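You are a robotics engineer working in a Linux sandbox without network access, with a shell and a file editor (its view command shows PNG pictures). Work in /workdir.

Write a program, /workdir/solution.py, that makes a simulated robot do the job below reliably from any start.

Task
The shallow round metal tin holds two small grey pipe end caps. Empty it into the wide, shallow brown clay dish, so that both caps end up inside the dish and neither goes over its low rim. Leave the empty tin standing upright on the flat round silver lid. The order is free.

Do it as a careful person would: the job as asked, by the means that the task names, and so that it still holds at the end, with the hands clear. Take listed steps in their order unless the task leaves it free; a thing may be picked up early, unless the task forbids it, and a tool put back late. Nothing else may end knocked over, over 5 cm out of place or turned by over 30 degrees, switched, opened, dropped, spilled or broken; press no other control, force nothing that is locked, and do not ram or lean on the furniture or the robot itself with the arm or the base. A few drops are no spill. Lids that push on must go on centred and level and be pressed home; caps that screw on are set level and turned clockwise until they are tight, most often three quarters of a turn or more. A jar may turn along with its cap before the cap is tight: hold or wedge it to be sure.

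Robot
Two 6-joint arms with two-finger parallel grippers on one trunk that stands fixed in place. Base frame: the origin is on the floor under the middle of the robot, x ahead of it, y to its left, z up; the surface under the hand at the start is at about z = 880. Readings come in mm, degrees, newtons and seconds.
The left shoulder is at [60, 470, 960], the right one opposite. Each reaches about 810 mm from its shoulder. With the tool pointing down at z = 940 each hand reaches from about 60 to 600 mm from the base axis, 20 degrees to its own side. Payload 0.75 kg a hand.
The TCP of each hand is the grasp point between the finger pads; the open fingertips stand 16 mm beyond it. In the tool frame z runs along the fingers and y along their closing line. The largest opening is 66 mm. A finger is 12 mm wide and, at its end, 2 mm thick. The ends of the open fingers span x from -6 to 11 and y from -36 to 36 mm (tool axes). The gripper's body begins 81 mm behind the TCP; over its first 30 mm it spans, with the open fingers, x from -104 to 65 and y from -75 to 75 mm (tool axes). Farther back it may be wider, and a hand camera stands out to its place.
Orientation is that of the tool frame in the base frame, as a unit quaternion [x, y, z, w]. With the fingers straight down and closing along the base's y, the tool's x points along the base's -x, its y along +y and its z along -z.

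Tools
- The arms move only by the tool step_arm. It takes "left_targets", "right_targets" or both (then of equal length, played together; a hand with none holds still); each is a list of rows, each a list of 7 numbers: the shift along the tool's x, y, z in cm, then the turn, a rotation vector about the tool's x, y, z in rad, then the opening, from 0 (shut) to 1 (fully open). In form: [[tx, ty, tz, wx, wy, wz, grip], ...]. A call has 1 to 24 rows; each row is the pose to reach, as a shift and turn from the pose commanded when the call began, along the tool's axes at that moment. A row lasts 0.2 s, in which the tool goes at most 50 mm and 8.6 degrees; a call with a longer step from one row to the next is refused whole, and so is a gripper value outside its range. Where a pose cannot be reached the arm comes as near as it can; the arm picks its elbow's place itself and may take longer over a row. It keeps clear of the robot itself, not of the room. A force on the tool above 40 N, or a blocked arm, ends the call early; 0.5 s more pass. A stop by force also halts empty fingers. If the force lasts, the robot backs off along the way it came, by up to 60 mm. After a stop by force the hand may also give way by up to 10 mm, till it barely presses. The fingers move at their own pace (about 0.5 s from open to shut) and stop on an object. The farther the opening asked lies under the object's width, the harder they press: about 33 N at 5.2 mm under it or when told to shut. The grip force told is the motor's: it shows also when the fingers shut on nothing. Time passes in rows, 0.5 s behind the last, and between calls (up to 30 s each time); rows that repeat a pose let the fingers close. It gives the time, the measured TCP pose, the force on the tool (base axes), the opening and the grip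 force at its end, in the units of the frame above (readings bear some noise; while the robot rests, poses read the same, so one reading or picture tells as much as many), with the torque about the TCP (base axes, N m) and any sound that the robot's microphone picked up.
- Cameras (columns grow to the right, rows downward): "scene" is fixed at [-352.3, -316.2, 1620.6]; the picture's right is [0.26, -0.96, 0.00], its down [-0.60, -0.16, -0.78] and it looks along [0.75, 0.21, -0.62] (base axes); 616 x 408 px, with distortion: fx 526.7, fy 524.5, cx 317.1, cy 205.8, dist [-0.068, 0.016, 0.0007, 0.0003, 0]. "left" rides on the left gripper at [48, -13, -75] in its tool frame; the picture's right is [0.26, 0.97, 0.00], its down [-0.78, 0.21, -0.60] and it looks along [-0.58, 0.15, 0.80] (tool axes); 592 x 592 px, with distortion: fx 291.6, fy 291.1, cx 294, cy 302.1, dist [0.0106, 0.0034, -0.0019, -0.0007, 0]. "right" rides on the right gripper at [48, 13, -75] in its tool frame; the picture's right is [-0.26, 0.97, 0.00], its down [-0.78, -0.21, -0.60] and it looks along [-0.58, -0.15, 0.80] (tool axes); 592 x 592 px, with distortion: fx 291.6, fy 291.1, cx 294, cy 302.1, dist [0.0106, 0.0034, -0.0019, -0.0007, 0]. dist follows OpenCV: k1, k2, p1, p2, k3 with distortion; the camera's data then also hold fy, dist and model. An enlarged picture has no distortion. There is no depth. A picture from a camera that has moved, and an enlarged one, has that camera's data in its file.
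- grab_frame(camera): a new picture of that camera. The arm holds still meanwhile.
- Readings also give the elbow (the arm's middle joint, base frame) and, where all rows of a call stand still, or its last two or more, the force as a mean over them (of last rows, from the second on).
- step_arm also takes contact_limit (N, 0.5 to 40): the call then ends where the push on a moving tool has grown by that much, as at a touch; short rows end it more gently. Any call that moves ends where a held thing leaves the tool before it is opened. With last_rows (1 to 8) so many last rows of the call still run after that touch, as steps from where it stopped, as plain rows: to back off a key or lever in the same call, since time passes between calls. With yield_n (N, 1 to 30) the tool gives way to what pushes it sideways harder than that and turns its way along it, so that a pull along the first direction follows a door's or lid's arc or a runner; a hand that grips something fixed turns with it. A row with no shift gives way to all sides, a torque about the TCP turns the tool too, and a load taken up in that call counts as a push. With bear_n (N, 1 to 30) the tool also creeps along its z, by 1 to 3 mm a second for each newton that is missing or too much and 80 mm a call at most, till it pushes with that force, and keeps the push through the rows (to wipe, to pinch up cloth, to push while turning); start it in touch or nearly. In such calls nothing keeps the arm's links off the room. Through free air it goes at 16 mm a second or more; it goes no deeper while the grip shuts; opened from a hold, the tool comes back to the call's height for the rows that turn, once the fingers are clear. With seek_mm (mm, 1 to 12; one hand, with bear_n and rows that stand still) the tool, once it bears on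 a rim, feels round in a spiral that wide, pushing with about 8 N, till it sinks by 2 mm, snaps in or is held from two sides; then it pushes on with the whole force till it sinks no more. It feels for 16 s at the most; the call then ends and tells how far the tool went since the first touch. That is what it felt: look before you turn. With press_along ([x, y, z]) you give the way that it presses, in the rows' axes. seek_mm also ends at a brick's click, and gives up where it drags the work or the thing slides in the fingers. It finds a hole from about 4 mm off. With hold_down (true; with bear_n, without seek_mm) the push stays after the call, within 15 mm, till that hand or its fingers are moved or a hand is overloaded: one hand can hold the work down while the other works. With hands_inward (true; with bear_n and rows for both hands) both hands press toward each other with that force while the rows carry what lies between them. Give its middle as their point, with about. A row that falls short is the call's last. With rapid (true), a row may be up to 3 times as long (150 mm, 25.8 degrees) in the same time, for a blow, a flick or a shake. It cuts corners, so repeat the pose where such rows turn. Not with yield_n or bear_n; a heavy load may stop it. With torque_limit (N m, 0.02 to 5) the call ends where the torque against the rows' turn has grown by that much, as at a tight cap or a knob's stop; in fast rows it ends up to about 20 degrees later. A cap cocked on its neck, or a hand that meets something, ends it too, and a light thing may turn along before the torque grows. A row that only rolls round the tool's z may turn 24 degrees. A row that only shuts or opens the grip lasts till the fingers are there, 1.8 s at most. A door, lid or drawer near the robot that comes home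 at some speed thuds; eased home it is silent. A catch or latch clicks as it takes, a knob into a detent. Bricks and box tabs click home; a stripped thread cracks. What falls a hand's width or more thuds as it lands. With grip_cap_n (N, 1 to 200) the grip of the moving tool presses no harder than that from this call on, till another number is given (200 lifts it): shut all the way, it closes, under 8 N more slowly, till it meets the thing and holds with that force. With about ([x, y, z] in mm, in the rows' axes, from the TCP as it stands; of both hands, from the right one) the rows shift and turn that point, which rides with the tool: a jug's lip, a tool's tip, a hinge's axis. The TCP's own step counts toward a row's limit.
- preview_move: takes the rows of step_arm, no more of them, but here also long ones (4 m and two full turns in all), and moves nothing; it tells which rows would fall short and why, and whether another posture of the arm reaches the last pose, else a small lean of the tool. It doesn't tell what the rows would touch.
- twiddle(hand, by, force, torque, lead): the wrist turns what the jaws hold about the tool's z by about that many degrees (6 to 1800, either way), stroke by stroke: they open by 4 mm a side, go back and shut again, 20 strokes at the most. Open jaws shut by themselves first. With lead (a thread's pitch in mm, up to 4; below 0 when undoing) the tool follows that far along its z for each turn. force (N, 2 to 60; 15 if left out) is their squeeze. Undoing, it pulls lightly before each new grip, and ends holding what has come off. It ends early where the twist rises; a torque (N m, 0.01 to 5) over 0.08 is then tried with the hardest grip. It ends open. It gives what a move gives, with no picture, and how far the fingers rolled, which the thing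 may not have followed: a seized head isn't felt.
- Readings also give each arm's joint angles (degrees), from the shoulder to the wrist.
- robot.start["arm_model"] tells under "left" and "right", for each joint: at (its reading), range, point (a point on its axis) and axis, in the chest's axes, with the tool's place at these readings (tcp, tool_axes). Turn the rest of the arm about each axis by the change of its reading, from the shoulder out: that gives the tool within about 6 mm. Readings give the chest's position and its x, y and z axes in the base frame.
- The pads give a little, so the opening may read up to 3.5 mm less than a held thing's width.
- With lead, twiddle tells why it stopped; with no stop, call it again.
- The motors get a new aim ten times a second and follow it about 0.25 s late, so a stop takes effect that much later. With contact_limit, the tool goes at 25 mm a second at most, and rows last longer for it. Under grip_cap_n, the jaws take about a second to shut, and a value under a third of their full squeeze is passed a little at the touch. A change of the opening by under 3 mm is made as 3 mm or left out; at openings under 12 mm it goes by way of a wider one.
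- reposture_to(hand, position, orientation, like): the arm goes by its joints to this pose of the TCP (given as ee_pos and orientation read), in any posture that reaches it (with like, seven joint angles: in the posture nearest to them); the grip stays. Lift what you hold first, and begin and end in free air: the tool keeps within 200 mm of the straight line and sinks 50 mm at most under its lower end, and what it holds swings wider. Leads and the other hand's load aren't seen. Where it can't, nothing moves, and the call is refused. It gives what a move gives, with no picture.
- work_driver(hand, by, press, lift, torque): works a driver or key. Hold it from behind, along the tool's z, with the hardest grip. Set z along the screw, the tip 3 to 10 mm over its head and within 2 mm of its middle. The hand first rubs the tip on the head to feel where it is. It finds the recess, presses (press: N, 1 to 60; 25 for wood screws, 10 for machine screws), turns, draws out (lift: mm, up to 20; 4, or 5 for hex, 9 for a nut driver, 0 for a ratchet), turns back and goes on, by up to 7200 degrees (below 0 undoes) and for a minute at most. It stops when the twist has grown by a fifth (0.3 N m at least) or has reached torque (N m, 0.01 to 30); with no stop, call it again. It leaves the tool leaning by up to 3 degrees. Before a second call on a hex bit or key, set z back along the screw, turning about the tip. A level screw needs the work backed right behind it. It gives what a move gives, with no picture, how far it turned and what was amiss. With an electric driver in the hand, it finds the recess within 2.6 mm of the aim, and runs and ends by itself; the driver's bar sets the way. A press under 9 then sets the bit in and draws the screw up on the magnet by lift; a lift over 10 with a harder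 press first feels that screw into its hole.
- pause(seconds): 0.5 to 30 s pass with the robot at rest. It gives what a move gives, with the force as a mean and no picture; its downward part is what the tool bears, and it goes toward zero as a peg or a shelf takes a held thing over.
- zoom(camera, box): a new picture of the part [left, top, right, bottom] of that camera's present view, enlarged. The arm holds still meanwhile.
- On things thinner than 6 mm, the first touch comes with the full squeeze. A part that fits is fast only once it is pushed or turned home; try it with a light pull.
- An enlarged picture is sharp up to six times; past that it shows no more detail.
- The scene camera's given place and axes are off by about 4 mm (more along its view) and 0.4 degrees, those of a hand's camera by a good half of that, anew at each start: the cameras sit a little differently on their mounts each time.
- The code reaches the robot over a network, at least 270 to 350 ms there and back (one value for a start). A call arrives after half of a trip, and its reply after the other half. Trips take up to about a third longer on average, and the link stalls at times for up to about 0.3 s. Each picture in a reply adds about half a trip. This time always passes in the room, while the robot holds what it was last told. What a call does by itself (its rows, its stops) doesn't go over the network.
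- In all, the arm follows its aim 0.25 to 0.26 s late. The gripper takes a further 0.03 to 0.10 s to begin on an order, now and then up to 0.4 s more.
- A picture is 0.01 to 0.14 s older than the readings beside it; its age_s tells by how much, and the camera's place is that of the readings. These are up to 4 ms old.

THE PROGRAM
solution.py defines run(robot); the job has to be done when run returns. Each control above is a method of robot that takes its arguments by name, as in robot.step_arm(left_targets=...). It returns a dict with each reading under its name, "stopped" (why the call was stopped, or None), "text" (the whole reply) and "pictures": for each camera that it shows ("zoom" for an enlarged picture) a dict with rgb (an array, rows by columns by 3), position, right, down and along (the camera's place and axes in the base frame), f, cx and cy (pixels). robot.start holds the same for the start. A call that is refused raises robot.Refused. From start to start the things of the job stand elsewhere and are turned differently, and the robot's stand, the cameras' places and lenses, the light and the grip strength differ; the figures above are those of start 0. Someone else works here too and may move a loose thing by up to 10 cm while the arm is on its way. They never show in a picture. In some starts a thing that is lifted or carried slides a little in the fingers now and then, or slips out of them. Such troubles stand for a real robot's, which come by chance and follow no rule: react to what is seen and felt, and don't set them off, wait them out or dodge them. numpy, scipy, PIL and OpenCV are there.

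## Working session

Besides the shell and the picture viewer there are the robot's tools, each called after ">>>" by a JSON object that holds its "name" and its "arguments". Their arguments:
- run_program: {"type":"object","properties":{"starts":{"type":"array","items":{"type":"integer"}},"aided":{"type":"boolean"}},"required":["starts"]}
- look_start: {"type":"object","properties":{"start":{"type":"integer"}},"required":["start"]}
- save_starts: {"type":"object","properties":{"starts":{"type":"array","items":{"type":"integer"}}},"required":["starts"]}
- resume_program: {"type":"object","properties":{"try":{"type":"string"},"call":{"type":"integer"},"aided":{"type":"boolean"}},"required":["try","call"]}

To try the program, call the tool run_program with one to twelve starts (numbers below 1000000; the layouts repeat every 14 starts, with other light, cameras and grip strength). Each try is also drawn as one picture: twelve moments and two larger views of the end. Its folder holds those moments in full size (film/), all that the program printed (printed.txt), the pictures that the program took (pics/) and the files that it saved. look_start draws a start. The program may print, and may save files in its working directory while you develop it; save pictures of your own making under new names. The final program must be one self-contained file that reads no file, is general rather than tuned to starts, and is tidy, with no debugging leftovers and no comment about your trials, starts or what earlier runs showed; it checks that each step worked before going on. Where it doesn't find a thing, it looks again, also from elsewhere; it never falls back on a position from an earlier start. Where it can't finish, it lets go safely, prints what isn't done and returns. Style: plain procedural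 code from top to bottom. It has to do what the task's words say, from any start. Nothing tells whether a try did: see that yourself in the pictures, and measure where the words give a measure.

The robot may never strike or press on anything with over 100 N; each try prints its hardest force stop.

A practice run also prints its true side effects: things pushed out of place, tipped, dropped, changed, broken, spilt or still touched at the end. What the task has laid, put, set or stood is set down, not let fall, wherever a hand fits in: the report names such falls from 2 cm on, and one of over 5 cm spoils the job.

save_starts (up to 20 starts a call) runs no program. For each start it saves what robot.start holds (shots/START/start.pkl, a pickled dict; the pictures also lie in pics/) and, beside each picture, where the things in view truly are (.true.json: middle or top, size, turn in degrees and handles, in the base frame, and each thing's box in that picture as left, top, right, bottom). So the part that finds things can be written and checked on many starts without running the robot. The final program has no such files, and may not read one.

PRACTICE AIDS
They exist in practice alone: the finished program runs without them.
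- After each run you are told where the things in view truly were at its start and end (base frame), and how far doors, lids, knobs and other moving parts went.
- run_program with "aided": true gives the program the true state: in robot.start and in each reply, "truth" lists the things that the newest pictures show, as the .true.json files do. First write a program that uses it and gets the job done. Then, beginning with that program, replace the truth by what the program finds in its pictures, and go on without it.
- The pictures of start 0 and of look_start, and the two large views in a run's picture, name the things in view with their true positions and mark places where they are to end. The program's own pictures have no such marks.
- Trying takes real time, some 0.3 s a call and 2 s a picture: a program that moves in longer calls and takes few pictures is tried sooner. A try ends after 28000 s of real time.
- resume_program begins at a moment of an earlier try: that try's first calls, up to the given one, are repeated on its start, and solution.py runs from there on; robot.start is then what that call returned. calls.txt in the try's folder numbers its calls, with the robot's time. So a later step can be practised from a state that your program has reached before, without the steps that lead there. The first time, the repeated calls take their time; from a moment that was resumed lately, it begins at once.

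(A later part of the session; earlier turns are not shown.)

```bash
cd /workdir && sed -n 380,740p dev/main.py
```

```text
    doubled = (slope * slope).sum(2)
    energy = blur((np.abs(slope) ** 2).sum(2), sigma) + 0.05
    return blur(np.dstack([doubled.real, doubled.imag]), sigma) / energy[..., None]


def scene_view(S, points, times=3):
    """An enlarged view that shows these points, joined from as many pictures as that takes."""
    scene = S['scene']
    rows, columns = scene['open'].shape
    cam = dict(scene, f=scene['f'] * times, c=scene['c'] * times, dist=np.zeros(5))
    cam['rgb'] = np.zeros((rows * times, columns * times, 3), np.float32)
    cam['open'] = np.zeros((rows * times, columns * times), np.float32)
    wanted = project(scene, points).reshape(-1, 2)
    wanted = wanted[((wanted > 3) & (wanted < (columns - 4, rows - 4))).all(1)]
    size = np.array([columns, rows]) / times
    sight = place(cam['T'], rays(cam, cam['open'].shape) * 1000)
    while len(wanted):
        band = wanted[wanted[:, 1] < wanted[:, 1].min() + size[1] - 10]
        spare = np.maximum(size - np.ptp(band, axis=0), 10)
        corner = np.clip(band.min(0) - spare / 2, 0, (columns - 1, rows - 1) - size)
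        box = [int(v) for v in (*corner, *(corner + size))]
        rgb, seen = view(camera_of(S['robot'].zoom(camera='scene', box=box)['pictures']['zoom']), sight)
        cam['rgb'][seen], cam['open'][seen] = rgb[seen], 1
        wanted = wanted[~((wanted >= corner) & (wanted <= corner + size - 2)).all(1)]
    return cam


def scene_near(S, reach, *points):
    return scene_view(S, np.array([point + circle(radius) for point in points for radius in (reach / 2, reach)]))


# ---------------------------------------------------------------- where the hand truly is

def grain_matches(S, cam, reach, half=11):
    """Pairs of counter points: where the picture puts a patch of grain, and where the map has it."""
    G, known = S['map']
    texture, seen = grain(cam, G)
    stride = int(np.clip(np.sqrt(seen.sum()) / 24, 5, 16))
    pairs = []
    for i in range(half, G.shape[0] - half, stride):
        for j in range(half, G.shape[1] - half, stride):
            patch = np.s_[i - half:i + half + 1, j - half:j + half + 1]
            if not seen[patch].all() or np.median(np.abs(texture[patch])) < 0.02:
                continue
            top, left = max(0, i - half - reach), max(0, j - half - reach)
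            fit = cv2.matchTemplate(known[top:i + half + reach + 1, left:j + half + reach + 1],
                                    texture[patch], cv2.TM_CCOEFF_NORMED)
            a, b = np.unravel_index(fit.argmax(), fit.shape)
            if fit[a, b] > 0.5 and 0 < a < fit.shape[0] - 1 and 0 < b < fit.shape[1] - 1:
                fine = [(u - w) / (2 * (u - 2 * v + w) - 1e-9) for u, v, w in (fit[a, b - 1:b + 2], fit[a - 1:a + 2, b])]
                pairs.append((G[i, j], G[top + a + half, left + b + half] + [*fine, 0]))
    return np.array(pairs).reshape(-1, 2, 3)


def locate(S, cam, doubt):
    """The camera's true pose from the counter's grain, or None. doubt: how far off it may be, in mm."""
    for reach, tolerance in ((doubt, 3.0), (8, 1.5), (4, 1.0)):
        pairs = grain_matches(S, cam, reach)
        if len(pairs) < 12:
            return None
        warp, good = cv2.findHomography(pairs[:, 0, :2].copy(), pairs[:, 1, :2].copy(), cv2.RANSAC, tolerance)
        if warp is None or good.sum() < 12:
            return None
        pairs = pairs[good.ravel() > 0]
        pixels = project(cam, pairs[:, 0])

        def misses(v):
            off = project(dict(cam, T=cam['T'] @ nudge(v)), pairs[:, 1]) - pixels
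            return np.r_[np.nan_to_num(off, nan=99).ravel(), v / [30, 30, 30, 6, 6, 6]]

        best = least_squares(misses, np.zeros(6), loss='soft_l1')
        cam = dict(cam, T=cam['T'] @ nudge(best.x))
    spread = 0.4 * np.sqrt(np.diag(inv(best.jac.T @ best.jac)))
    return cam['T'] if spread[:3].max() < 0.8 else None


def eye(S):
    return S['mount'] @ nudge(S['errors'][12:])


def calibrate(S, q, camera):
    """Fit the errors of the joints, the map and the camera's mount to all sightings so far."""
    S['sightings'].append((q, camera))
    usual = np.r_[1, 1, 1, 3, 3, 3, 12, 12, 4, 0.5, 0.5, 0.5, 1.5, 1.5, 4, 0.3, 0.3, 0.3]
    middle = pose(p=(*np.mean(AREA, 0), TOP))

    def misses(e):
        world, mount = middle @ nudge(e[6:12]) @ inv(middle), S['mount'] @ nudge(e[12:])
        offs = [gap(world @ forward(S['arm'], q + e[:6]) @ mount, T) / [0.7, 0.7, 0.7, 0.2, 0.2, 0.2]
                for q, T in S['sightings']]
        return np.r_[np.ravel(offs), e / usual]

    if S['held'] is None:
        S['errors'] = least_squares(misses, S['errors'], loss='soft_l1', f_scale=2, max_nfev=8).x
    S['world'] = camera @ inv(forward(S['arm'], q + S['errors'][:6]) @ eye(S))


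def past_fingers(S, cam):
    """Which pixels of a hand picture the fingers leave free."""
    opening = round(S['reply']['right_opening'] / 2) * 2
    if opening not in S['masks']:
        sight = rays(cam, cam['open'].shape, 4)
        gaps = [hand_gap(place(S['mount'], sight * depth), opening) for depth in np.arange(16, 115, 2.5)]
        free = (np.min(gaps, 0) > 1.2).astype(np.float32)
        S['masks'][opening] = cv2.resize(free, cam['open'].shape[::-1])
    return S['masks'][opening]


def look(S, picture=None):
    """A hand picture with its true pose. 'located' tells whether the counter confirmed that pose."""
    cam = camera_of(picture or S['robot'].grab_frame(camera='right')['pictures']['right'])
    q = solve(S['arm'], cam['T'] @ inv(S['mount']), read_joints(S))[0]
    cam.update(T=true_pose(S, q) @ eye(S), open=past_fingers(S, cam))
    found = locate(S, cam, 20 if len(S['sightings']) > 1 else 45)
    if found is not None:
        calibrate(S, q, found)
        cam['T'] = found
        if S['held'] is None:
            note_bare(S, cam)
    return dict(cam, located=found is not None, tool=cam['T'] @ inv(eye(S)))


# ---------------------------------------------------------------- finding things

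def busyness(image, weight, sigma):
    """The contrast in the direction that has least: high on specks and small things, low on a long edge."""
    dy, dx = np.gradient(image) * np.asarray(weight, np.float32)
    a, b, c = blur(dx * dx, sigma), blur(dy * dy, sigma), blur(dx * dy, sigma)
    return np.sqrt(np.maximum((a + b) / 2 - np.hypot((a - b) / 2, c), 0))


def grainy(cam, points):
    """Where a camera shows the speckled counter."""
    rgb, seen = view(cam, points)
    grey = np.log(rgb.mean(2) + 10)
    least = busyness(blur(grey, 0.8) - blur(grey, 2.1), 1, 2)
    least *= np.interp(blur(rgb.mean(2), 3), [160, 210, 245], [1, 1.8, 5])     # glare washes it out
    usual = max(np.percentile(least[seen], 80), 0.025) if seen.any() else 1
    return (cv2.medianBlur((least > 0.42 * usual).astype(np.uint8), 9) > 0) & seen


def clay(rgb):
    r, g, b = np.moveaxis(blur(rgb, 1.0) + 5, -1, 0)
    return (r > 1.25 * g) & (r > 1.45 * b) & (g > 0.95 * b)


def ramp(value, none, full):
    return np.clip((value - none) / (full - none), 0, 1)


def spread_over(image, kernel):
    return cv2.filter2D(np.asarray(image, np.float32), -1, kernel, borderType=cv2.BORDER_CONSTANT)


def mean_over(image, seen, kernel):
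    return spread_over(image * seen, kernel) / np.maximum(spread_over(seen, kernel), 0.05 * kernel.sum())


def likeness(cam, name, plane, reach):
    """Places on a plane, and how much each looks like the middle of the thing's rim."""
    radius = RIMS[name][0]
    edge = int(radius) + 12
    G = place(plane, grid((-reach - edge,) * 2, (reach + edge,) * 2, 0))
    y, x = np.mgrid[-edge:edge + 1, -edge:edge + 1]
    r, doubled = np.hypot(x, y), 2 * np.arctan2(y, x)
    rim = np.exp(-0.5 * ((r - radius) / (2.5 if name == 'dish' else 1.0)) ** 2)
    inside, around = 1.0 * (r < radius - 4), 1.0 * (np.abs(r - radius - 7) < 4)
    rgb, seen = view(cam, G)
    field, orange = edges(rgb) * seen[..., None], clay(rgb)
    score = spread_over(field[..., 0], rim * np.cos(doubled)) + spread_over(field[..., 1], rim * np.sin(doubled))
    shown = spread_over(seen, rim) / rim.sum()
    score /= rim.sum() * np.maximum(shown, 0.5)
    if name == 'dish':
        score *= ramp(mean_over(orange, seen, inside), 0.2, 0.55) * ramp(mean_over(orange, seen, around), 0.6, 0.25)
    else:
        counter = grainy(cam, G)
        grey, warmth = blur(np.log(rgb.mean(2) + 10), 1.5), blur(np.log((rgb[..., 0] + 10) / (rgb[..., 2] + 10)), 1.5)
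        if counter.any():
            grey, warmth = grey - np.median(grey[counter]), warmth - np.median(warmth[counter])
        bright, speckled = mean_over(grey, seen, inside), mean_over(counter, seen, inside)
        shading = np.sqrt(np.abs(mean_over(grey ** 2, seen, inside) - bright ** 2))
        free = mean_over(counter | orange, seen, around)
        score *= ramp(free, -0.2, 0.6)
        if name == 'tin':
            score *= ramp(speckled, 0.7, 0.4) * ramp(shading, 0.05, 0.12) * ramp(bright, -0.9, -0.55) * ramp(bright, 0.5, 0.2)
        else:
            score = (score + 0.3 * ramp(free, 0.6, 1) * ramp(shown, 0.3, 0.6)) * ramp(bright, -0.3, 0)
            score *= ramp(speckled, 0.3, 0.1) * ramp(shading, 0.24, 0.12)
        score *= ramp(mean_over(warmth > 0.12, seen, inside), 0.35, 0.1)
    return G[edge:-edge, edge:-edge], score[edge:-edge, edge:-edge]


def peak(G, score):
    best = np.unravel_index(score.argmax(), score.shape)
    weight = np.maximum(score - 0.85 * score[best], 1e-9) * (norm(G - G[best], axis=-1) < 5)
    return (G * weight[..., None]).sum((0, 1)) / weight.sum(), score[best]


def tin_pose(S):
    return pose(S['slope'], S['at']['tin']) if S['held'] is None else here(S) @ S['held']


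def find(S, cams, name, reach=130):
    """Update a thing's place from fresh pictures. Gives how far it has moved, or None if it is not seen."""
    last = S['at'].get(name)
    if last is None:
        last, reach = np.r_[np.mean(AREA, 0), TOP + RIMS[name][1]], int(np.ptp(AREA, axis=0).max() / 2)
    if name != 'tin' and 'tin' in S['at']:
        cams = [hide_tin(cam, tin_pose(S)) for cam in cams]
    views = [likeness(cam, name, pose(S['slope'] if name == 'tin' else np.eye(3), last), reach) for cam in cams]
    G, score = views[0][0], np.max([score for _, score in views], 0)
    score *= ((G[..., :2] > AREA[0]) & (G[..., :2] < AREA[1])).all(-1)
    score *= 1 + ramp(norm(G - last, axis=-1), 10, 5) * (name in S['at'])      # a glimpse will do at the known place
    middle, sure = peak(G, score)
    if sure < SURE[name]:
        return None
    S['at'][name] = middle
    return norm(middle - last)


def find_fallen_tin(S, cams):
    """Find the tin level or leaning, and fit its whole pose. The hand's picture comes first."""
    best = 0, None
    for tilt, ways in ((0, 1), (12, 8), (24, 12), (36, 16)):
        for way in np.arange(ways) * 360 / ways:
            height = 3 + TIN_R * np.sin(np.radians(tilt)) + TIN_H * np.cos(np.radians(tilt))
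            plane = pose(turn('zyz', [-way, tilt, way]), np.r_[S['at']['tin'][:2], TOP + height])
            views = [likeness(cam, 'tin', plane, 110) for cam in cams]
            middle, sure = peak(views[0][0], sum(blur(score, 1.5) for _, score in views))
            if sure > best[0]:
                best = sure, pose(plane[:3, :3], middle)
        if best[0] > 0.3:
            lifts = [raised(best[1], h) for h in (0, 13, 26)]       # what was found may be a raised tin's floor
            tin, scores = max((fit_tin(cams, T, np.eye(4), [3, 3, 4, 5, 5, 0.01]) for T in lifts),
                              key=lambda fit: sum(fit[1]))
            if scores[0] > (0.35 if tilt == 36 else 0.7) and place(tin, TIN_BODY)[:, 2].min() > TOP - 8:
                S['at']['tin'], S['slope'] = tin[:3, 3], tin[:3, :3] if tilt_of(tin) > 5 else np.eye(3)
                return True
    return False


def pick_spots(G, score, least):
    """The places of the highest scores, at least a cap's width apart."""
    spots = []
    while score.max() > least:
        spots.append(peak(G, score)[0])
        score = score * (norm(G - spots[-1], axis=-1) > 1.7 * CAP_R)
    return spots


def caps_in_dish(S, hand):
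    dish = S['at']['dish']
    G = grid(dish[:2] - DISH_R - 25, dish[:2] + DISH_R + 25, TOP + DISH_FLOOR + CAP_H / 2)
    rgb, seen = view(hide_tin(hand, tin_pose(S)), G)
    r = norm(G[..., :2] - dish[:2], axis=-1)
    inside, outside = seen & (r < DISH_R - 7), seen & (r > DISH_R + 12)
    if not (inside.any() and outside.any()):
        return 0
    red, green, blue = np.moveaxis(blur(rgb, 0.7) + 2, -1, 0)
    tint = red - blue * np.median((red / blue)[outside])
    grey = inside & (tint < 0.08 * np.median(tint[inside])) & (green < 1.1 * np.median(red[inside]))
    return len(pick_spots(G, spread_over(grey, disc(17) / disc(17).sum()), 0.8))


def tin_is_empty(S, hand):
    flat = grid((-50, -50), (51, 51), TIN_FLOOR + CAP_H / 2 - TIN_H)
    rgb, seen = view(hand, place(tin_pose(S), flat))
    inside = seen & (norm(flat[..., :2], axis=-1) < TIN_R - 7)
    return busyness(blur(np.log(rgb.mean(2) + 10), 0.7), inside, 7).max() < 0.026


def cap_on_counter(S, hand, near, reach=200):
    """Where a small plain grey thing lies by itself on the speckled counter, or None."""
    G = grid(near[:2] - reach, near[:2] + reach, TOP + CAP_H / 2)
    rgb, seen = view(hide_tin(hand, tin_pose(S)), G)
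    grey, counter, orange = np.log(rgb.mean(2) + 10), grainy(hand, G), clay(rgb)
    if not counter.any():
        return None
    busy = busyness(blur(grey, 0.6) - blur(grey, 2.1), 1, 1.3)
    plain = cv2.medianBlur((busy < 0.5 * np.median(busy[counter])).astype(np.uint8), 5) & ~orange | ~seen
    _, labels, stats, _ = cv2.connectedComponentsWithStats(cv2.morphologyEx(plain, cv2.MORPH_OPEN, disc(9)))
    for label in np.flatnonzero((stats[:, cv2.CC_STAT_AREA] > 90) & (stats[:, 2:4].max(1) < 36)):
        middle = G[labels == label].mean(0)
        around = seen & ~orange & (np.abs(norm(G - middle, axis=-1) - 21) < 5)
        if around.any() and counter[around].mean() > 0.9 and norm(middle[:2] - S['at']['dish'][:2]) > DISH_R:
            if -0.7 < grey[labels == label].mean() - np.median(grey[around]) < 0:
                return middle
    return None


def note_bare(S, cam):
    """Add the bare counter that a picture shows to the map."""
    G, known = S['map']
    speckled = grainy(cam, G)
    new = speckled & (known == 0)
    known[new] = grain(cam, G)[0][new]
    S['bare'] |= cv2.erode(cv2.morphologyEx(speckled.astype(np.uint8), cv2.MORPH_CLOSE, disc(5)), disc(9))


def clutter(S):
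    """Counter points covered by other things than those of the job."""
    G = S['map'][0]
    _, labels, stats, _ = cv2.connectedComponentsWithStats(cv2.morphologyEx(S['bare'], cv2.MORPH_OPEN, disc(11)))
    free = (labels > 0) & (stats[labels, cv2.CC_STAT_AREA] > 4000)
    counter = cv2.morphologyEx(free.astype(np.uint8), cv2.MORPH_OPEN, disc(51))
    if counter.any():
        cv2.fillConvexPoly(counter, cv2.convexHull(cv2.findNonZero(counter)), 1)
    covered = counter * ~free
    for name, middle in S['at'].items():
        covered *= norm(G[..., :2] - middle[:2], axis=-1) > RIMS[name][0] + 20
    return G[::6, ::6][cv2.morphologyEx(covered, cv2.MORPH_OPEN, disc(23))[::6, ::6] > 0]


def fit_tin(cams, anchor, offset, spread):
    """Fit the tin's rim and floor. The tin is at anchor @ change @ offset; spread is the change's likely size."""
    random = np.random.default_rng(0)
    rings = place(offset, [circle(TIN_R), circle(TIN_R - 1, TIN_FLOOR - TIN_H)]).reshape(-1, 3)
    fields = [edges(cam['rgb']) * (cv2.erode(cam['open'], np.ones((9, 9))) > 0.99)[..., None] for cam in cams]
    mean, cov = np.zeros(6), np.diag(np.square(spread))
    for count, soft in [(4000, 4), (2000, 3), (1000, 2.5)] + [(400, 2)] * 4 + [(300, 1.5)] * 8:
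        V = np.vstack([mean, random.multivariate_normal(mean, cov, count)])
        P = place(anchor, rings @ Rotation.from_rotvec(-V[:, 3:], degrees=True).as_matrix() + V[:, None, :3])
        scores = []
        for cam, field in zip(cams, fields):
            pixels = np.nan_to_num(project(cam, P), nan=-9).reshape(2 * len(V), -1, 2)
            along = np.roll(pixels, -1, 1) - np.roll(pixels, 1, 1)
            doubled = 2 * np.arctan2(along[..., 0], -along[..., 1])
            found = sample(blur(field, soft), pixels, cv2.BORDER_CONSTANT)
            scores.append((found[..., 0] * np.cos(doubled) + found[..., 1] * np.sin(doubled)).mean(1).reshape(-1, 2))
        total = 2 * scores[0] @ [1, 0.4] + sum(score[:, 0] for score in scores[1:])
        best = V[np.argsort(0.004 * ((V / spread) ** 2).sum(1) - total)[:25]]
        mean, cov = best.mean(0), 0.7 * np.cov(best.T) + 0.3 * cov
    return anchor @ nudge(mean) @ offset, [score[0, 0] for score in scores]


def measure_grip(S, *also):
    """Update how the tin sits in the fingers. Gives the pictures; that of the scene also shows the given points."""
    hand, scene = look(S), scene_near(S, 55, tin_now(S)[:3, 3], *also)
    pinch = pose(p=(0, -TIN_R, -GRIP_DEPTH / 2))
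    for cams in ([hand, scene], [hand]):
        tin, scores = fit_tin(cams, hand['tool'] @ S['grip'] @ pinch, inv(pinch), [1, 1.5, 3, 5, 10, 2.5])
        if scores[0] > 0.2 and scores[-1] > 0.25:
            held = inv(hand['tool']) @ tin
            side = held[:3, :3].T @ [0, -1, 0]
            S['held'] = held @ pose(turn('z', np.degrees(np.arctan2(-side[0], side[1]))))
            break
    return [hand, scene]


def hide_tin(cam, tin):
    """A picture without the pixels of the tin at that pose."""
    outline = project(cam, place(tin, np.r_[circle(TIN_R + 3), circle(TIN_R + 3, -TIN_H)]))
    outline = outline[np.isfinite(outline).all(1)].astype(np.int32)
    free = cam['open'].copy()
    if len(outline):
        cv2.fillConvexPoly(free, cv2.convexHull(outline), 0)
    return dict(cam, open=free)


def survey(S):
    """Map the counter with the scene camera and get a first idea of where the things are."""
```

```bash
cd /workdir && sed -n 740,1070p dev/main.py
```

```text
    """Map the counter with the scene camera and get a first idea of where the things are."""
    cam = scene_view(S, grid(*AREA, TOP, 15))
    G = grid(*AREA, TOP)
    S['map'], S['bare'] = (G, np.zeros(G.shape[:2], np.float32)), np.zeros(G.shape[:2], np.uint8)
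    note_bare(S, cam)
    hand = look(S, S['robot'].start['pictures']['right'])
    for name in RIMS:
        find(S, [cam, hand] if hand['located'] else [cam], name)


# ---------------------------------------------------------------- the steps of the job

def stance(S, candidates, opening, above):
    """Of the candidates (hand pose, bonus, label), the roomiest that can be reached from that shift above it."""
    others = clutter(S)
    low = [others + (0, 0, h) for h in (10, 30, 50)]
    if 'dish' in S['at']:
        low += [S['at']['dish'] + circle(DISH_R + 2 - d / 2, -d) for d in (0, 10, 20)]
    low, high = np.concatenate(low), np.concatenate([others + (0, 0, h) for h in (80, 120, 160, 200, 240)])

    def merit(candidate):
        T, bonus, _ = candidate
        room = [-2 * np.log(np.exp(-hand_gap(place(inv(T), P), opening) / 2).sum() + 1e-9) for P in (low, high)]
        counter = hand_gap(place(inv(T), grid(T[:2, 3] - 240, T[:2, 3] + 240, TOP - 5, 8)), opening).min()
        failures = sum(norm(gap(T, other)) < 30 for other in S['blocked'])
        return (np.interp(room[0], [-15, 2, 16], [-45, 2, 16]) + 0.2 * min(room[1], 30)
                + np.interp(counter, [0, 12], [-60, 0]) - 25 * failures + bonus)

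    for T, _, label in sorted(candidates, key=merit, reverse=True):
        way = way_to(S, pose(p=above) @ T)
        if way and plan(S, way + route(S, way[-1], raised(T, -8))) is not None:
            return T, label
    raise Setback('there is no way to reach it')


def look_down(S, point, swing=-50):
    """Look down on a point between the open fingers. swing: the best heading, counted from the arm's."""
    sight = FINGERTIP - S['mount'][:3, 3]
    candidates = []
    for turned in np.arange(-100, -19, 10):
        R = hand_pose((0, 0, 0), bearing(S, point) + turned, 37)[:3, :3]
        for back in (0, 40, 80):
            shift = R @ sight * 145 / (R @ sight)[2] - R @ FINGERTIP - turn('z', bearing(S, point)) @ [back, 0, 0]
            candidates.append((pose(R, np.r_[point[:2], TOP] + shift), -0.04 * abs(turned - swing) - 0.1 * back, None))
    S['opening'] = FULL_OPENING
    travel(S, stance(S, candidates, FULL_OPENING, 0 * UP)[0])
    return look(S)


def draw_back(S, y):
    """Hold the hand high over the counter's near edge, where it hides little, and look from there."""
    now = true_pose(S, S['aim'])
    S['opening'] = FULL_OPENING
    travel(S, pose(now[:3, :3], (min(now[0, 3], 300), y, max(now[2, 3], TOP + 200))), mm=35)
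    return look(S)


def seek(S, name):
    """Find a thing with the empty hand, from one side after another. Gives the hand's picture of it."""
    for attempt, (dx, dy, swing) in enumerate([(0, 0, -50), (-50, 80, -40), (0, 0, -90), (-50, -50, -70), (-50, 170, -40)]):
        near = S['at'].get(name, S['at'].get('tin', np.r_[np.mean(AREA, 0), TOP]))
        hand = look_down(S, near + (dx, dy, 0), swing)
        if hand['located'] and name == 'tin' and S['lifted']:
            if find_fallen_tin(S, [hand, scene_near(S, 100, near)]):
                return hand
        elif hand['located'] and find(S, [hand], name) is not None:
            return hand
        if attempt == 1:
            hand = draw_back(S, near[1] + 60)
            find(S, [scene_view(S, grid(*AREA, TOP, 15)), hand], name, 400)
    raise Setback('the %s was not found' % name)


def grip_tin(S):
    """Pinch the tin's wall and lift it."""
    for _ in range(5):
        away = bearing(S, S['at']['tin'])
        grips = [(pose(S['slope'] @ turn('z', away + swing), S['at']['tin']) @ grip_pose(lean),
                  -0.5 * abs(BEST_LEAN - lean) - 0.03 * abs(swing + 60), lean)
                 for swing in range(-140, -14, 5) for lean in (38, BEST_LEAN, 18, 0)]
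        up = S['slope'][:, 2]
        T, lean = stance(S, grips, 18, 75 * up)
        for height, opening, pace, limit in ((70, 50, 25, 8), (27, 18, 12, 4)):
            S['opening'], last = opening, S['at']['tin']
            settle(S, pose(p=height * up) @ T, limit - 1.5, mm=pace)
            moved = find(S, [look(S)], 'tin')
            if moved is None or moved > limit:
                break
            T = pose(p=S['at']['tin'] - last) @ T
        else:
            travel(S, T, mm=6, free=False)
            if here(S)[2, 3] < T[2, 3] + 6:
                settle(S, T, 2)
                set_fingers(S, 0)
                if holding(S) and S['reply']['right_opening'] < 12:
                    S['grip'], S['held'], S['lifted'] = inv(grip_pose(lean)), inv(grip_pose(lean)), True
                    travel(S, raised(T, 40), mm=10)
                    return
                set_fingers(S, 24)
            S['blocked'].append(T)
        travel(S, pose(p=70 * up) @ T, raised(here(S), 30), mm=12)
        if moved is None:
            seek(S, 'tin')
    raise Setback('the tin could not be gripped')


def tin_now(S):
    return true_pose(S, S['aim']) @ S['held']


def carry_route(S, tin, floor=CARRY_FLOOR):
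    """Hand poses that bring the held tin to a pose with its lowest point no lower than floor, or None."""
    poses = route(S, true_pose(S, S['aim']), tin @ inv(S['held']), S['held'])
    return within_reach(S, [raised(T, max(0, floor - place(T @ S['held'], TIN_BODY)[:, 2].min())) for T in poses])


def carry(S, *goals, floor=CARRY_FLOOR, **how):
    """Bring the held tin to the first of the goals that can be reached."""
    follow(S, next(filter(None, (carry_route(S, tin, floor) for tin in goals)), None), **how)


def pouring_pose(S, tilt):
    """The tin's pose with its lip low over the dish's middle and the hand in line with the arm."""
    dish, hand = S['at']['dish'], inv(S['held'])
    heading = bearing(S, dish) - 180
    for _ in range(4):
        R = turn('z', heading) @ turn('y', tilt)
        lip = np.r_[dish[:2], TOP + DISH_FLOOR + 28] + turn('z', heading) @ [-12, 0, 0]
        tin = pose(R, lip - R @ [TIN_R, 0, 0])
        T = tin @ hand
        heading += bearing(S, T[:3, 3]) - 180 - heading_of(S, T)
    around = np.r_[dish + circle(DISH_R + 2), grid(dish[:2] - 260, dish[:2] + 260, TOP + 5, 8).reshape(-1, 3)]
    while True:
        P = place(tin, TIN_BODY)
        under = TOP + np.interp(norm(P[:, :2] - dish[:2], axis=1), [45, 65], [DISH_FLOOR + 25, DISH_H + 8])
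        if (P[:, 2] > under).all() and hand_gap(place(inv(tin @ hand), around), 4).min() > 10:
            return tin
        tin = raised(tin, 1.5)


def tip(S, first, last, degrees):
    tilts = np.linspace(first, last, int(abs(last - first) / 5) + 2)
    follow(S, [pouring_pose(S, tilt) @ inv(S['held']) for tilt in tilts], mm=20, degrees=degrees, planar=True)


def check(S, name):
    """With the tin in hand, see the grip and a thing afresh. Gives how far the thing has moved."""
    moved = find(S, measure_grip(S, S['at'][name]), name)
    return find(S, [scene_near(S, 170, S['at'][name])], name) if moved is None else moved


def pour(S, least_lean):
    """Tip the held tin over the dish and bring it back."""
    check(S, 'dish')
    carry(S, tin_now(S), mm=10)
    for _ in range(4):
        carry(S, *[pouring_pose(S, tilt) for tilt in (25, 35, 45, 55, 65)])
        tilt = tilt_of(tin_now(S))
        moved = check(S, 'dish')
        if moved is None:
            raise Setback('the dish is not where it was')
        if 180 - tilt_of(S['held']) < least_lean:
            raise Setback('the tin has turned in the fingers')
        if moved < 10:
            break
    else:
        raise Setback('the dish does not stay in one place')
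    steepest = 126 if S['pours'] else 120
    S['pours'] += 1
    tip(S, tilt_of(tin_now(S)), 85, 6)
    tip(S, 85, steepest, 2.5)
    S['reply'] = S['robot'].pause(seconds=1)
    tip(S, steepest, tilt + 5, 7)
    unbend(S)
    carry(S, tin_now(S), mm=10)
    measure_grip(S)


def standing_pose(S, point):
    """The held tin's pose standing on a point, turned so that the hand has room."""
    away = bearing(S, point)
    tins = [(pose(turn('z', away + swing), point + (0, 0, TIN_H)), swing) for swing in range(-130, -29, 5)]
    return stance(S, [(tin @ inv(S['held']), -0.03 * abs(swing + 40), tin) for tin, swing in tins], 34, 25 * UP)[1]


def set_down(S, tin):
    """Bring the tin over a pose, lower it level until it bears, let go and lift the hand off."""
    inward = turn('z', bearing(S, tin[:3, 3])) @ [-1, 0, 0]
    carry(S, *[pose(p=inward * back) @ raised(tin, 50) for back in (0, 15, 30)])
    carry(S, raised(tin, 25), floor=TOP, mm=10)
    measure_grip(S)
    T = tin @ inv(S['held'])
    settle(S, raised(T, 13), 2, mm=6)
    start = here(S)[2, 3]
    for depth in np.arange(4, 30, 3):
        follow(S, [raised(T, 13 - depth)], free=False)
        if depth - (start - here(S)[2, 3]) > 3:
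            break
    let_go(S)


def let_go(S):
    if S['held'] is not None:
        S['at']['tin'], S['slope'] = np.r_[tin_now(S)[:2, 3], TOP + TIN_H + 2], np.eye(3)
    set_fingers(S, max(S['opening'], 34))
    S['held'], S['aim'] = None, read_joints(S)
    lift = np.clip(TOP + 110 - here(S)[2, 3], 5, 80)
    travel(S, *[raised(here(S), lift * k) for k in (1, 0.7, 0.5, 0.3, 0)], mm=10)


def stand_on_lid(S):
    """See the lid past the tin, then set the tin down there."""
    for offset in ((-75, -20, 70), (-95, 0, 85)) * 2:
        tin = standing_pose(S, S['at']['lid'])
        carry(S, *[tin @ pose(turn('y', tilt), offset) for tilt in (10, 0, -10)])
        moved = check(S, 'lid')
        if moved is not None and moved < 10:
            break
    set_down(S, standing_pose(S, S['at']['lid']))


def fetch_cap(S):
    """Search the counter for a spilt cap, pick it up and lay it in the dish. Gives whether one was found."""
    dish, tin = S['at']['dish'], S['at']['tin']
    for point in (dish - (70, 0, 0), dish, (dish + tin) / 2, (dish + tin) / 2 - (90, 0, 0), tin):
        cap = cap_on_counter(S, look_down(S, point), point)
        if cap is not None:
            break
    else:
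        return False
    above = np.r_[15 * (cap - dish)[:2] / norm((cap - dish)[:2]), 25]       # clear of the dish's rim
    turns = [(hand_pose((0, 0, 0), bearing(S, cap) + swing, lean)[:3, :3], -0.03 * abs(swing + 60))
             for swing in range(-170, -19, 10) for lean in (15, 30)]
    T = stance(S, [(pose(R, cap - (0, 0, 4) - R @ FINGERTIP), bonus, None) for R, bonus in turns], 44, above)[0]
    S['opening'], over = 44, pose(p=above) @ T
    travel(S, raised(over, 45))
    look(S)
    settle(S, over, 2.5, mm=12)
    travel(S, T, mm=6, free=False)
    set_fingers(S, 0)
    follow(S, route(S, T, over) + route(S, over, raised(over, 35)), mm=10)
    if S['reply']['right_opening'] < 12:
        S['blocked'].append(T)
        raise Setback('the cap could not be gripped')
    T = hand_pose(np.r_[dish[:2], T[2, 3] + DISH_FLOOR + 4], bearing(S, dish) - 50, 180 - tilt_of(T))
    settle(S, raised(T, 50), 4)
    moved = find(S, [look(S), scene_near(S, 130, dish)], 'dish')
    T = T if moved is None else pose(p=S['at']['dish'] - dish) @ T
    travel(S, raised(T, 50))
    travel(S, T, mm=8, free=False)
    let_go(S)
    return True


def free_spot(S):
    """The nearest place in easy reach where the tin can stand on bare counter, away from the dish."""
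    G = S['map'][0]
    free = S['bare'] * (norm(G[..., :2] - S['at']['dish'][:2], axis=-1) > DISH_R)
    room = cv2.distanceTransform(np.pad(free, 1), cv2.DIST_L2, 5)[1:-1, 1:-1]
    reach = norm(G[..., :2] - S['arm']['point'][0, :2], axis=-1)
    merit = np.minimum(room, TIN_R + 15) - 0.02 * norm(G - tin_now(S)[:3, 3], axis=-1) - 20 * ramp(reach, 550, 600)
    return G[np.unravel_index(merit.argmax(), merit.shape)]


def recover(S):
    """Get the hand empty and free. A held tin is stood on the lid or else on the counter."""
    if not holding(S) and S['held'] is not None:
        S['at']['tin'], S['slope'], S['held'] = np.r_[tin_now(S)[:2, 3], TOP + TIN_H + 2], np.eye(3), None
    unbend(S)
    for spot in (lambda: S['at']['lid'], lambda: free_spot(S)):
        try:
            if S['held'] is not None and holding(S):
                carry(S, tin_now(S), mm=10)
                set_down(S, standing_pose(S, spot()))
        except Setback as trouble:
            print('Setback:', trouble)
    if S['opening'] == 0 or here(S)[2, 3] < TOP + 90:
        let_go(S)


def take_stock(S):
    """Find the things with the empty hand. Gives the caps missing in the dish, and whether the tin is empty and on the lid."""
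    hand = seek(S, 'tin')
    lid_seen = find(S, [hand], 'lid') is not None
    if 'lid' not in S['at']:
        seek(S, 'lid')
    if not S['lifted']:
        if find(S, [hand], 'dish') is None:
            seek(S, 'dish')
        return 2, False, False
    caps = caps_in_dish(S, seek(S, 'dish'))
    empty = caps >= 2 or S['pours'] > 0 and tin_is_empty(S, hand)
    if empty and caps < 2:
        caps = max(caps, caps_in_dish(S, look_down(S, S['at']['dish'] - (25, 0, 0), -85)))
    lid_seen = find(S, [scene_near(S, 130, S['at']['lid'])], 'lid') is not None or lid_seen
    on_lid = not lid_seen and norm(S['at']['tin'][:2] - S['at']['lid'][:2]) < 15 and tilt_of(tin_pose(S)) < 5
    return max(2 - caps, 0), empty, on_lid


def run(robot):
    S = begin(robot)
    missing, on_lid = 2, False
    park_left(robot)
    survey(S)
    for rounds_left in range(7, -1, -1):
        try:
            recover(S)
            if not S['lifted']:
                draw_back(S, S['at'].get('tin', np.mean(AREA, 0))[1] - 30)
            missing, empty, on_lid = take_stock(S)
            to_pour = not empty and S['pours'] < 4
            if rounds_left and (to_pour or not on_lid):
                grip_tin(S)
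                if to_pour:
                    pour(S, POURING_LEAN if rounds_left > 3 else 0)
                stand_on_lid(S)
            elif not (rounds_left and missing and fetch_cap(S)):
                draw_back(S, S['at']['dish'][1] + 100)
                break
        except (Setback, robot.Refused) as trouble:
            print('Setback:', trouble)
    if missing:
        print('Not done: %d of the caps are not in the dish.' % missing)
    if not on_lid:
        print('Not done: the tin does not stand on the lid.')
```

```bash
cd /workdir && cat dev/tq.sh && cat dev/x2.py && ls runs/020_start47 && sed -n 150,200p runs/020_start47/trace.txt | cut -c1-220
```

```text
#!/bin/bash
# tq.sh RUN fromPattern nLines [width]: compact trace from first match on
grep -A$3 -m1 -- "$2" /workdir/runs/$1/trace.txt | sed "s/('cap', //g; s/('tin', /T/g; s/[(),']//g; s/  */ /g; s/\[ /[/g; s/ err \[\([^ ]* [^ ]* [^ ]*\) [^]]*\]/ e[\1]/; s/\([0-9][0-9][0-9]\)\.[0-9]\?/\1/g; s/\. / /g; s/\.\]/]/g; s/ q \[.*//; s/ call [0-9]* t/ t/" | cut -c1-${4:-110}

# induced troubles, chosen by the start's number
import os
_n = int(os.getcwd().rsplit('start', 1)[1]); _done = []
def _drop(S):
    _say('** DROP', tin_now(S)[:3, 3]); S['robot'].step_arm(right_targets=[[0, 0, 0, 0, 0, 0, 0.25]] * 2); send(S, [S['command']] * 6)
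_check, _tip, _sol, _pp, _grip, _ts = check, tip, stand_on_lid, pouring_pose, grip_tin, take_stock
def check(S, name):
    _done.append(name)
    if EV == 'ready' and _done.count('dish') == 2 and name == 'dish': _drop(S)
    if EV == 'vantage' and _done.count('lid') == 1 and name == 'lid': _drop(S)
    if EV == 'moved' and name == 'dish' and _done.count('dish') == 1: pass
    return _check(S, name)
def tip(S, first, last, degrees):
    if EV == 'spill' and 'spilt' not in _done and last == 85:
        S['at']['dish'] = S['at']['dish'] + SP[_n]; _done.append('spilt')
        carry(S, pouring_pose(S, first))
    _tip(S, first, last, degrees)
    if EV == 'spill' and first > 100 and 'back' not in _done:
        S['at']['dish'] = S['at']['dish'] - SP[_n]; _done.append('back')
def stand_on_lid(S):
    if EV == 'after' and 'after' not in _done: _done.append('after'); _drop(S)
    if EV == 'midway' and 'mid' not in _done:
        _done.append('mid'); t = standing_pose(S, np.r_[S['at']['dish'][:2] + (-15, 85), TOP]); carry(S, raised(t, 47)); _drop(S)
    if EV == 'moved' and 'lidm' not in _done: _done.append('lidm'); S['at']['lid'] = S['at']['lid'] + (-30, -90, 0)
    _sol(S)
def grip_tin(S):
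    if EV == 'moved' and 'tinm' not in _done:
        _done.append('tinm'); S['at']['tin'] = S['at']['tin'] + (-80, 55, 0); _grip(S); S['at']['dish'] = S['at']['dish'] + (-85, 45, 0)
    else: _grip(S)
EV = EVENTS[_n]
calls.txt
film
film.png
log.pkl
pics
printed.txt
solution.py
texts.txt
trace.txt
  move c108 t208 [454.4 -93.1 908.5] err [ 1.8 -0.6  1.  -0.  -0.2 -0.2] op 2.9 Fz 5.4 q [  50.   27.   87.  -25.   49. -128.]
  move c109 t209 [454.9 -93.3 907.7] err [ 2.3 -0.7  3.2  0.1 -0.4 -0.2] op 2.9 Fz 10.4 q [  50.   27.   87.  -25.   49. -127.]
  move c110 t210 [455.8 -93.1 907.4] err [ 3.2 -0.5  5.9  0.3 -0.8 -0.1] op 2.9 Fz 11.9 q [  50.   27.   87.  -25.   48. -127.]
  move c112 t215 [458.9 -93.5 987.4] err [ 2.4 -0.1 -0.4  0.1  0.1 -0.4] op 33.8 Fz -8.3 q [  50.   22.   78.  -22.   61. -133.]
== recover call 112 t 215.2
== take_stock call 112 t 215.2
== seek call 112 t 215.2
   stance -3 lean 37
  move c113 t218 [ 402.5  -65.9 1033.2] err [-1.9  0.8 -2.1 -0.1 -0.1  0.3] op 65.9 Fz -6.3 q [  62.   20.   75.  -36.   71. -106.]
  look #48 True [('cap', [454.0, -329.0, 896.0], 130), ('cap', [433.0, -403.0, 895.0], 90), ('tin', [443.0, -59.0, 899.0], 0)]
   rim [0.88, 0.82] mid [451.5 -47.9 900. ] tilt 1.2 [('tin', [443.0, -59.0, 899.0], 0)]
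   rim [0.87, 0.82] mid [451.4 -48.  900.2] tilt 1.2 [('tin', [443.0, -59.0, 899.0], 0)]
   rim [0.87, 0.82] mid [451.2 -48.  900.5] tilt 1.2 [('tin', [443.0, -59.0, 899.0], 0)]
   find_fallen_tin True
   find lid 1 [576.3  21.4 884. ] 0.13 next 0.09 NONE [('lid', [439.0, -61.0, 882.0], 0)]
== seek call 115 t 217.6
   stance -31 lean 37
  move c116 t229 [ 427.  -523.1 1037.5] err [-0.  14.4  2.2  2.2 -1.   0.7] op 64.9 Fz -1.2 q [  -3.  -17.  121.  -24.   46. -138.]
  look #51 True [('cap', [454.0, -329.0, 896.0], 130), ('cap', [433.0, -403.0, 895.0], 90), ('tin', [443.0, -59.0, 899.0], 0)]
   find dish 1 [ 345.  -670.9  917. ] -0.00 next 0.00 NONE [('dish', [460.0, -360.0, 898.0], 0)]
   stance -20 lean 37
  move c118 t234 [ 373.6 -464.5 1044.7] err [-3.4  2.2  9.3  0.6 -1.7 -0.1] op 65.9 Fz 2.8 q [  11.  -28.  130.  -25.   49. -136.]
  look #53 True [('cap', [454.0, -329.0, 896.0], 130), ('cap', [433.0, -403.0, 895.0], 90), ('tin', [443.0, -59.0, 899.0], 0)]
   find dish 1 [ 495.2 -416.2  917. ] 0.02 next 0.01 NONE [('dish', [460.0, -360.0, 898.0], 0)]
  move c120 t237 [ 297.1 -486.  1087. ] err [-2.9 -3.3  7.  -0.3 -1.8  0. ] op 65.9 Fz -8.5 q [  11.  -45.  131.  -21.   63. -144.]
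  look #54 True [('cap', [454.0, -329.0, 896.0], 130), ('cap', [433.0, -403.0, 895.0], 90), ('tin', [443.0, -59.0, 899.0], 0)]
   find dish 2 [ 466.1 -352.9  917. ] 0.71 next 0.20 moved 190 [('dish', [460.0, -360.0, 898.0], 0)]
   stance -75 lean 37
  move c130 t250 [ 439.3 -320.5 1034.9] err [ 3.1 -3.2 -0.5 -0.5  0.7  0.5] op 65.9 Fz -5.3 q [ 38.  15.  83. -35.  97. -65.]
  look #57 True [('cap', [454.0, -329.0, 896.0], 130), ('cap', [433.0, -403.0, 895.0], 90), ('tin', [443.0, -59.0, 899.0], 0)]
   find dish 1 [ 468.1 -352.8  917. ] 1.51 next 0.23 moved 2 [('dish', [460.0, -360.0, 898.0], 0)]
   caps_in_dish 2
   find lid 1 [450.5 -60.9 884. ] 0.15 next 0.07 NONE [('lid', [439.0, -61.0, 882.0], 0)]
   take_stock (0, True, np.True_)
  move c133 t255 [ 302.4 -249.1 1075. ] err [ 2.4  3.7 -5.  -0.7  0.2 -0. ] op 65.9 Fz -3.0 q [ 58.   5.  89. -29. 111. -50.]
  look #59 True [('cap', [454.0, -329.0, 896.0], 130), ('cap', [433.0, -403.0, 895.0], 90), ('tin', [443.0, -59.0, 899.0], 0)]
/workdir/runs/020_start47 cpu 80 errors [-0.3  0.2 -0.8  0.9  0.3 -2.8  3.8  7.3  0.9  0.2 -0.1 -0.2  2.5  0.5  0.3  0.1  0.1 -0. ] lag 
```

```bash
cd /workdir && cat dev/harness.py && cat dev/ed.py && cat dev/v4.py && cat dev/o1.py
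```

```text
# ================= development harness (not part of the final program)
import pickle as _pk, traceback as _tb, time as _time
np.set_printoptions(precision=1, suppress=True, linewidth=250)
_LOG, _TXT, _ST = [], [], {}
def _say(*a): _TXT.append(' '.join(str(x) for x in a))
def _slim(cam):
    if cam is None: return None
    if '_slim' not in cam or cam['_slim'][0] is not cam['open']:
        c = {k: v for k, v in cam.items() if k != '_slim'}
        c['rgb'] = cv2.imencode('.png', cam['rgb'].astype(np.uint8))[1]; c['open'] = cv2.imencode('.png', (cam['open'] * 255).astype(np.uint8))[1]
        cam['_slim'] = (cam['open'], c)
    return cam['_slim'][1]
def _tr(*names):
    return [(t['name'].split()[-1], t['centre'], t.get('tilt')) for t in _ST.get('truth') or [] if t['name'] in names]
class _Proxy:
    def __init__(s, r): s.r = r; s.start = r.start; s.Refused = r.Refused; s.n = 0
    def __getattr__(s, name):
        def call(**k):
            s.n += 1; out = getattr(s.r, name)(**k); _ST['n'] = s.n
            _ST.setdefault('texts', []).append('#%d %s rows %d: %s' % (s.n, name, len(k.get('right_targets', [])), out.get('text')))
            for l in out.get('text', '').split('\n'):
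                if 'leant' in l or 'out of reach' in l: _say('  !! call', s.n, l); print('!!', s.n, l[:70])
            if 'truth' in out: _ST['truth'] = out['truth']
            if 'clock' in out: _ST['t'] = out['clock']
            extra = {k: v for k, v in out.items() if not k.startswith(('left', 'right', 'chest')) and k not in ('text', 'clock', 'truth', 'pictures', 'taken', 'stopped', 'stops so far') and 'times; it' not in k}
            if out.get('stopped') or extra: _say('  !! call', s.n, name, out.get('stopped'), extra)
            return out
        return call
def _wrap(name, after):
    f = globals().get(name)
    if f is None: return
    def g(*a, **k):
        out = f(*a, **k); after(out, *a, **k); return out
    globals()[name] = g
def _enter(name):
    f = globals().get(name)
    if f is None: return
    def g(*a, **k):
        _say('==', name, 'call', _ST.get('n'), 't', _ST.get('t'))
        try: return f(*a, **k)
        except Setback as e: _say('  SETBACK in', name, e); raise
    globals()[name] = g
def _a_follow(out, S, poses, *a, **k):
    r = S['reply']; _say('  move c%d t%.0f' % (_ST['n'], r['clock']), here(S)[:3, 3], 'err', gap(here(S), poses[-1]), 'op', r['right_opening'], 'Fz', r['right_ft_force'][2], 'q', S['aim'].round(0))
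def _a_look(out, S, *a, **k):
    _ST['S'] = S; _LOG.append(('look', _slim(out), {'truth': _ST.get('truth'), 'held': S['held'], 'at': dict(S['at']), 'n': _ST.get('n')}))
    _say('  look #%d' % (len(_LOG) - 1), out['located'], _tr('pad tin', 'pipe end cap'))
def _a_scene(out, S, *a, **k):
    _ST['S'] = S; _LOG.append(('scene', _slim(out), {'truth': _ST.get('truth'), 'held': S['held'], 'at': dict(S['at']), 'n': _ST.get('n')}))
def _a_peak(out, G, s): _ST['peak'] = (out[0], out[1], np.where(norm(G - out[0], axis=-1) > 25, s, 0).max())
def _a_find(out, S, cams, name, *a, **k):
    _say('   find', name, len(cams), _ST['peak'][0], '%.2f next %.2f' % _ST['peak'][1:], 'NONE' if out is None else 'moved %.0f' % out, _tr({'tin': 'pad tin', 'lid': 'tin lid', 'dish': 'clay dish'}[name]))
def _a_rim(out, cams, *a, **k):
    _say('   rim', np.round(out[1], 2).tolist(), 'mid', place(out[0], [0, 0, -15]), 'tilt %.1f' % tilt_of(out[0]), _tr('pad tin'))
def _a_grip(out, S, *a, **k): _say('   held', gap(inv(S['grip']) @ S['held'], np.eye(4)))
def _a_stance(out, S, *a, **k):
    _say('   stance %.0f' % heading_of(S, out[0]), 'lean %.0f' % (180 - tilt_of(out[0]))); _LOG.append(('stance', None, {'clutter': clutter(S), 'bare': np.packbits(S['bare'] > 0), 'T': out[0], 'at': dict(S['at'])}))
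_wrap('follow', _a_follow); _wrap('look', _a_look); _wrap('scene_view', _a_scene); _wrap('peak', _a_peak); _wrap('find', _a_find); _wrap('fit_tin', _a_rim)
_wrap('measure_grip', _a_grip); _wrap('stance', _a_stance)
for _n in ('caps_in_dish', 'find_fallen_tin', 'take_stock', 'tin_is_empty', 'cap_on_counter'): _wrap(_n, lambda out, *a, _n=_n, **k: _say('  ', _n, out))
for _n in ('survey', 'grip_tin', 'pour', 'stand_on_lid', 'set_down', 'take_stock', 'seek', 'recover', 'fetch_cap'): _enter(_n)
_run = run
def run(robot):
    _ST['truth'] = robot.start.get('truth'); t0 = _time.process_time()
    try: _run(_Proxy(robot))
    except Exception: _say(_tb.format_exc()); print('CRASH', _tb.format_exc()[-70:])
    finally:
        _say(__import__('os').getcwd(), 'cpu %.0f' % (_time.process_time() - t0), 'errors', _ST['S']['errors'], 'lag', _ST['S']['lag'].tolist().__repr__()[:0])
        open('trace.txt', 'w').write('\n'.join(_TXT) + '\n'); open('texts.txt', 'w').write('\n'.join(_ST['texts'])); _pk.dump(_LOG, open('log.pkl', 'wb'))
import re
s=open('/workdir/dev/main.py').read()
def rep(a,b,n=1):
    global s
    assert s.count(a)==n,(s.count(a),a)
    s=s.replace(a,b)
def func(name,new):
    global s
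    m=re.search(r'^def %s\(.*?(?=^\n\n(?:def |# ---)|\Z)'%name,s,re.S|re.M); assert m,name
    if new.strip(): s=s[:m.start()]+new.strip('\n')+'\n'+s[m.end():]
    else: s=s[:m.start()]+s[m.end()+2:]
def save():
    compile(s,'main','exec')
    open('/workdir/dev/main.py','w').write(s)
    open('/workdir/solution.py','w').write(s+open('/workdir/dev/harness.py').read())
import sys
exec(open('/workdir/dev/off.py').read())
ims=[]
for a in sys.argv[2:]:
    run,i=a.split(':'); L=load(run); c=L[int(i)][1]
    if L[int(i)][0]=='look': ims.append(c['rgb'])
    else:
        ys,xs=np.nonzero(c['open']>0.5); a=c['rgb'][ys.min():ys.max(),xs.min():xs.max()]; k=592/max(a.shape[:2]); ims.append(cv2.resize(a,None,fx=k,fy=k,interpolation=cv2.INTER_AREA))
sheet(ims,min(4,len(ims)),'/tmp/v.png',float(sys.argv[1]))
exec(open('/workdir/dev/off.py').read())
last=None
for i,(k,c,info) in enumerate(load(sys.argv[1])):
    if k=='stance': continue
    p=tru(info,'motor oil can')
    if p and (last is None or norm(p[0]-last)>0.5): print(i,k,info['n'],p[0]); last=p[0]
```

```bash
cd /workdir && cat dev/off.py && cat dev/c2.py && ls runs | tr '\n' ' '
```

```text
import pickle, sys, os, glob, json
import numpy as np, cv2
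exec(open('/workdir/dev/main.py').read(), globals())
np.set_printoptions(precision=2, suppress=True, linewidth=200)
def load(run):
    L = pickle.load(open(f'/workdir/runs/{run}/log.pkl','rb'))
    out=[]
    for kind, cam, info in L:
        if cam is not None:
            cam=dict(cam); cam['rgb']=cv2.imdecode(cam['rgb'],1).astype(np.float32); cam['open']=cv2.imdecode(cam['open'],0).astype(np.float32)/255
        out.append((kind,cam,info))
    return out
def u8(a):
    a=np.asarray(a)
    if a.dtype==bool: a=a*255
    a=np.clip(a,0,255).astype(np.uint8)
    return np.dstack([a]*3) if a.ndim==2 else a
def top(a):  # x ahead -> up, y left -> left
    return np.ascontiguousarray(np.transpose(u8(a),(1,0,2))[::-1,::-1])
def sheet(ims, cols, out, scale=1):
    ims=[u8(i) for i in ims]
    if scale!=1: ims=[cv2.resize(i,None,fx=scale,fy=scale,interpolation=cv2.INTER_AREA if scale<1 else cv2.INTER_LINEAR) for i in ims]
    h=max(i.shape[0] for i in ims); w=max(i.shape[1] for i in ims)
    W=np.zeros((h*((len(ims)+cols-1)//cols),w*cols,3),np.uint8)
    for k,i in enumerate(ims): W[(k//cols)*h:(k//cols)*h+i.shape[0],(k%cols)*w:(k%cols)*w+i.shape[1]]=i
    cv2.imwrite(out,W[...,::-1])
def tru(info,name):
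    return [np.array(t['centre']) for t in info['truth'] or [] if t['name']==name]
import sys
exec(open('/workdir/dev/off.py').read())
def blobs(S, hand, near, reach):
    G = grid(near[:2] - reach - 30, near[:2] + reach + 30, TOP + CAP_H / 2)
    rgb, seen = view(hide_tin(hand, tin_pose(S)), G)
    grey = np.log(rgb.mean(2) + 10)
    busy = busyness(blur(grey, 0.6) - blur(grey, 2.1), 1, 1.3)
    counter = grainy(hand, G)
    if not counter.any(): return [], rgb, counter
    smooth = cv2.medianBlur((busy < K * np.median(busy[counter])).astype(np.uint8), 5) > 0
    plain = cv2.morphologyEx(((smooth & ~clay(rgb)) | ~seen).astype(np.uint8), cv2.MORPH_OPEN, disc(W))
    n, labels, stats, _ = cv2.connectedComponentsWithStats(plain)
    out = []
    for k in range(1, n):
        if stats[k, 4] < 700 and stats[k, 2:4].max() < 36:
            blob = labels == k
            ring = (cv2.dilate(blob.astype(np.uint8), disc(35)) > cv2.dilate(blob.astype(np.uint8), disc(13))) & seen & ~clay(rgb)
            if (ring & counter).any() and norm(G[blob].mean(0)[:2] - near[:2]) < reach:
                out.append((G[blob].mean(0), stats[k, 4], grey[blob].mean() - np.median(grey[ring & counter]), counter[ring].mean()))
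    return out, rgb, plain
K, W = float(sys.argv[1]), int(sys.argv[2])
pos, neg, n = [], [], 0
for run in ['019_start49', '019_start46'] + [os.path.basename(d) for d in sorted(glob.glob('/workdir/runs/01[368]_*'))]:
    L = load(run)
    for i, (k, c, info) in enumerate(L):
        if k != 'look' or not c['located'] or info['held'] is not None or not {'tin', 'dish'} <= set(info['at']): continue
        if not 140 < c['tool'][2, 3] - 880 < 170 or (run[:3] == '019' and i > 50 and i not in (81, 88)): continue
        S = {'at': info['at'], 'slope': np.eye(3), 'held': None}; n += 1
        caps = [p for p in tru(info, 'pipe end cap') if p[2] < 892]
        for p, area, shade, ring in blobs(S, c, info['at']['dish'], 200)[0]:
            d = min([norm(p[:2] - q[:2]) for q in caps] + [99])
            (pos if d < 18 else neg).append((run[2:].replace('start', ''), i, (p - info['at']['dish'])[:2].round().astype(int).tolist(), int(area), round(float(shade), 2), round(float(ring), 2), round(float(d))))
print(n, 'pictures'); print('POS', *pos, sep='\n')
f = [x for x in neg if -0.7 < x[4] < 0.1 and x[5] > 0.8]
print('NEG', len(neg), 'after gates', len(f), *f[:14], sep='\n')
002_start4 003_start1 003_start4 004_start4 005_start4 006_start1 006_start10 006_start4 006_start7 007_start14 007_start15 007_start16 007_start17 007_start19 007_start20 007_start22 007_start23 008_start15 008_start16 008_start23 008_start25 008_start26 008_start27 008_start35 008_start38 008_start40 008_start43 009_start38 010_start38 011_start19 011_start4 012_start19 012_start44 012_start45 012_start46 013_start47 013_start48 013_start49 013_start50 013_start51 013_start52 013_start53 013_start54 013_start55 013_start56 014_start50 015_start38 015_start46 015_start48 015_start55 016_start57 016_start58 016_start59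 016_start60 016_start61 016_start62 016_start63 016_start64 017_start38 017_start48 017_start59 017_start63 018_start58 018_start59 018_start62 018_start63 018_start65 019_start46 019_start47 019_start49 019_start50 019_start51 019_start52 020_start46 020_start47 020_start48 020_start49 020_start50 
```

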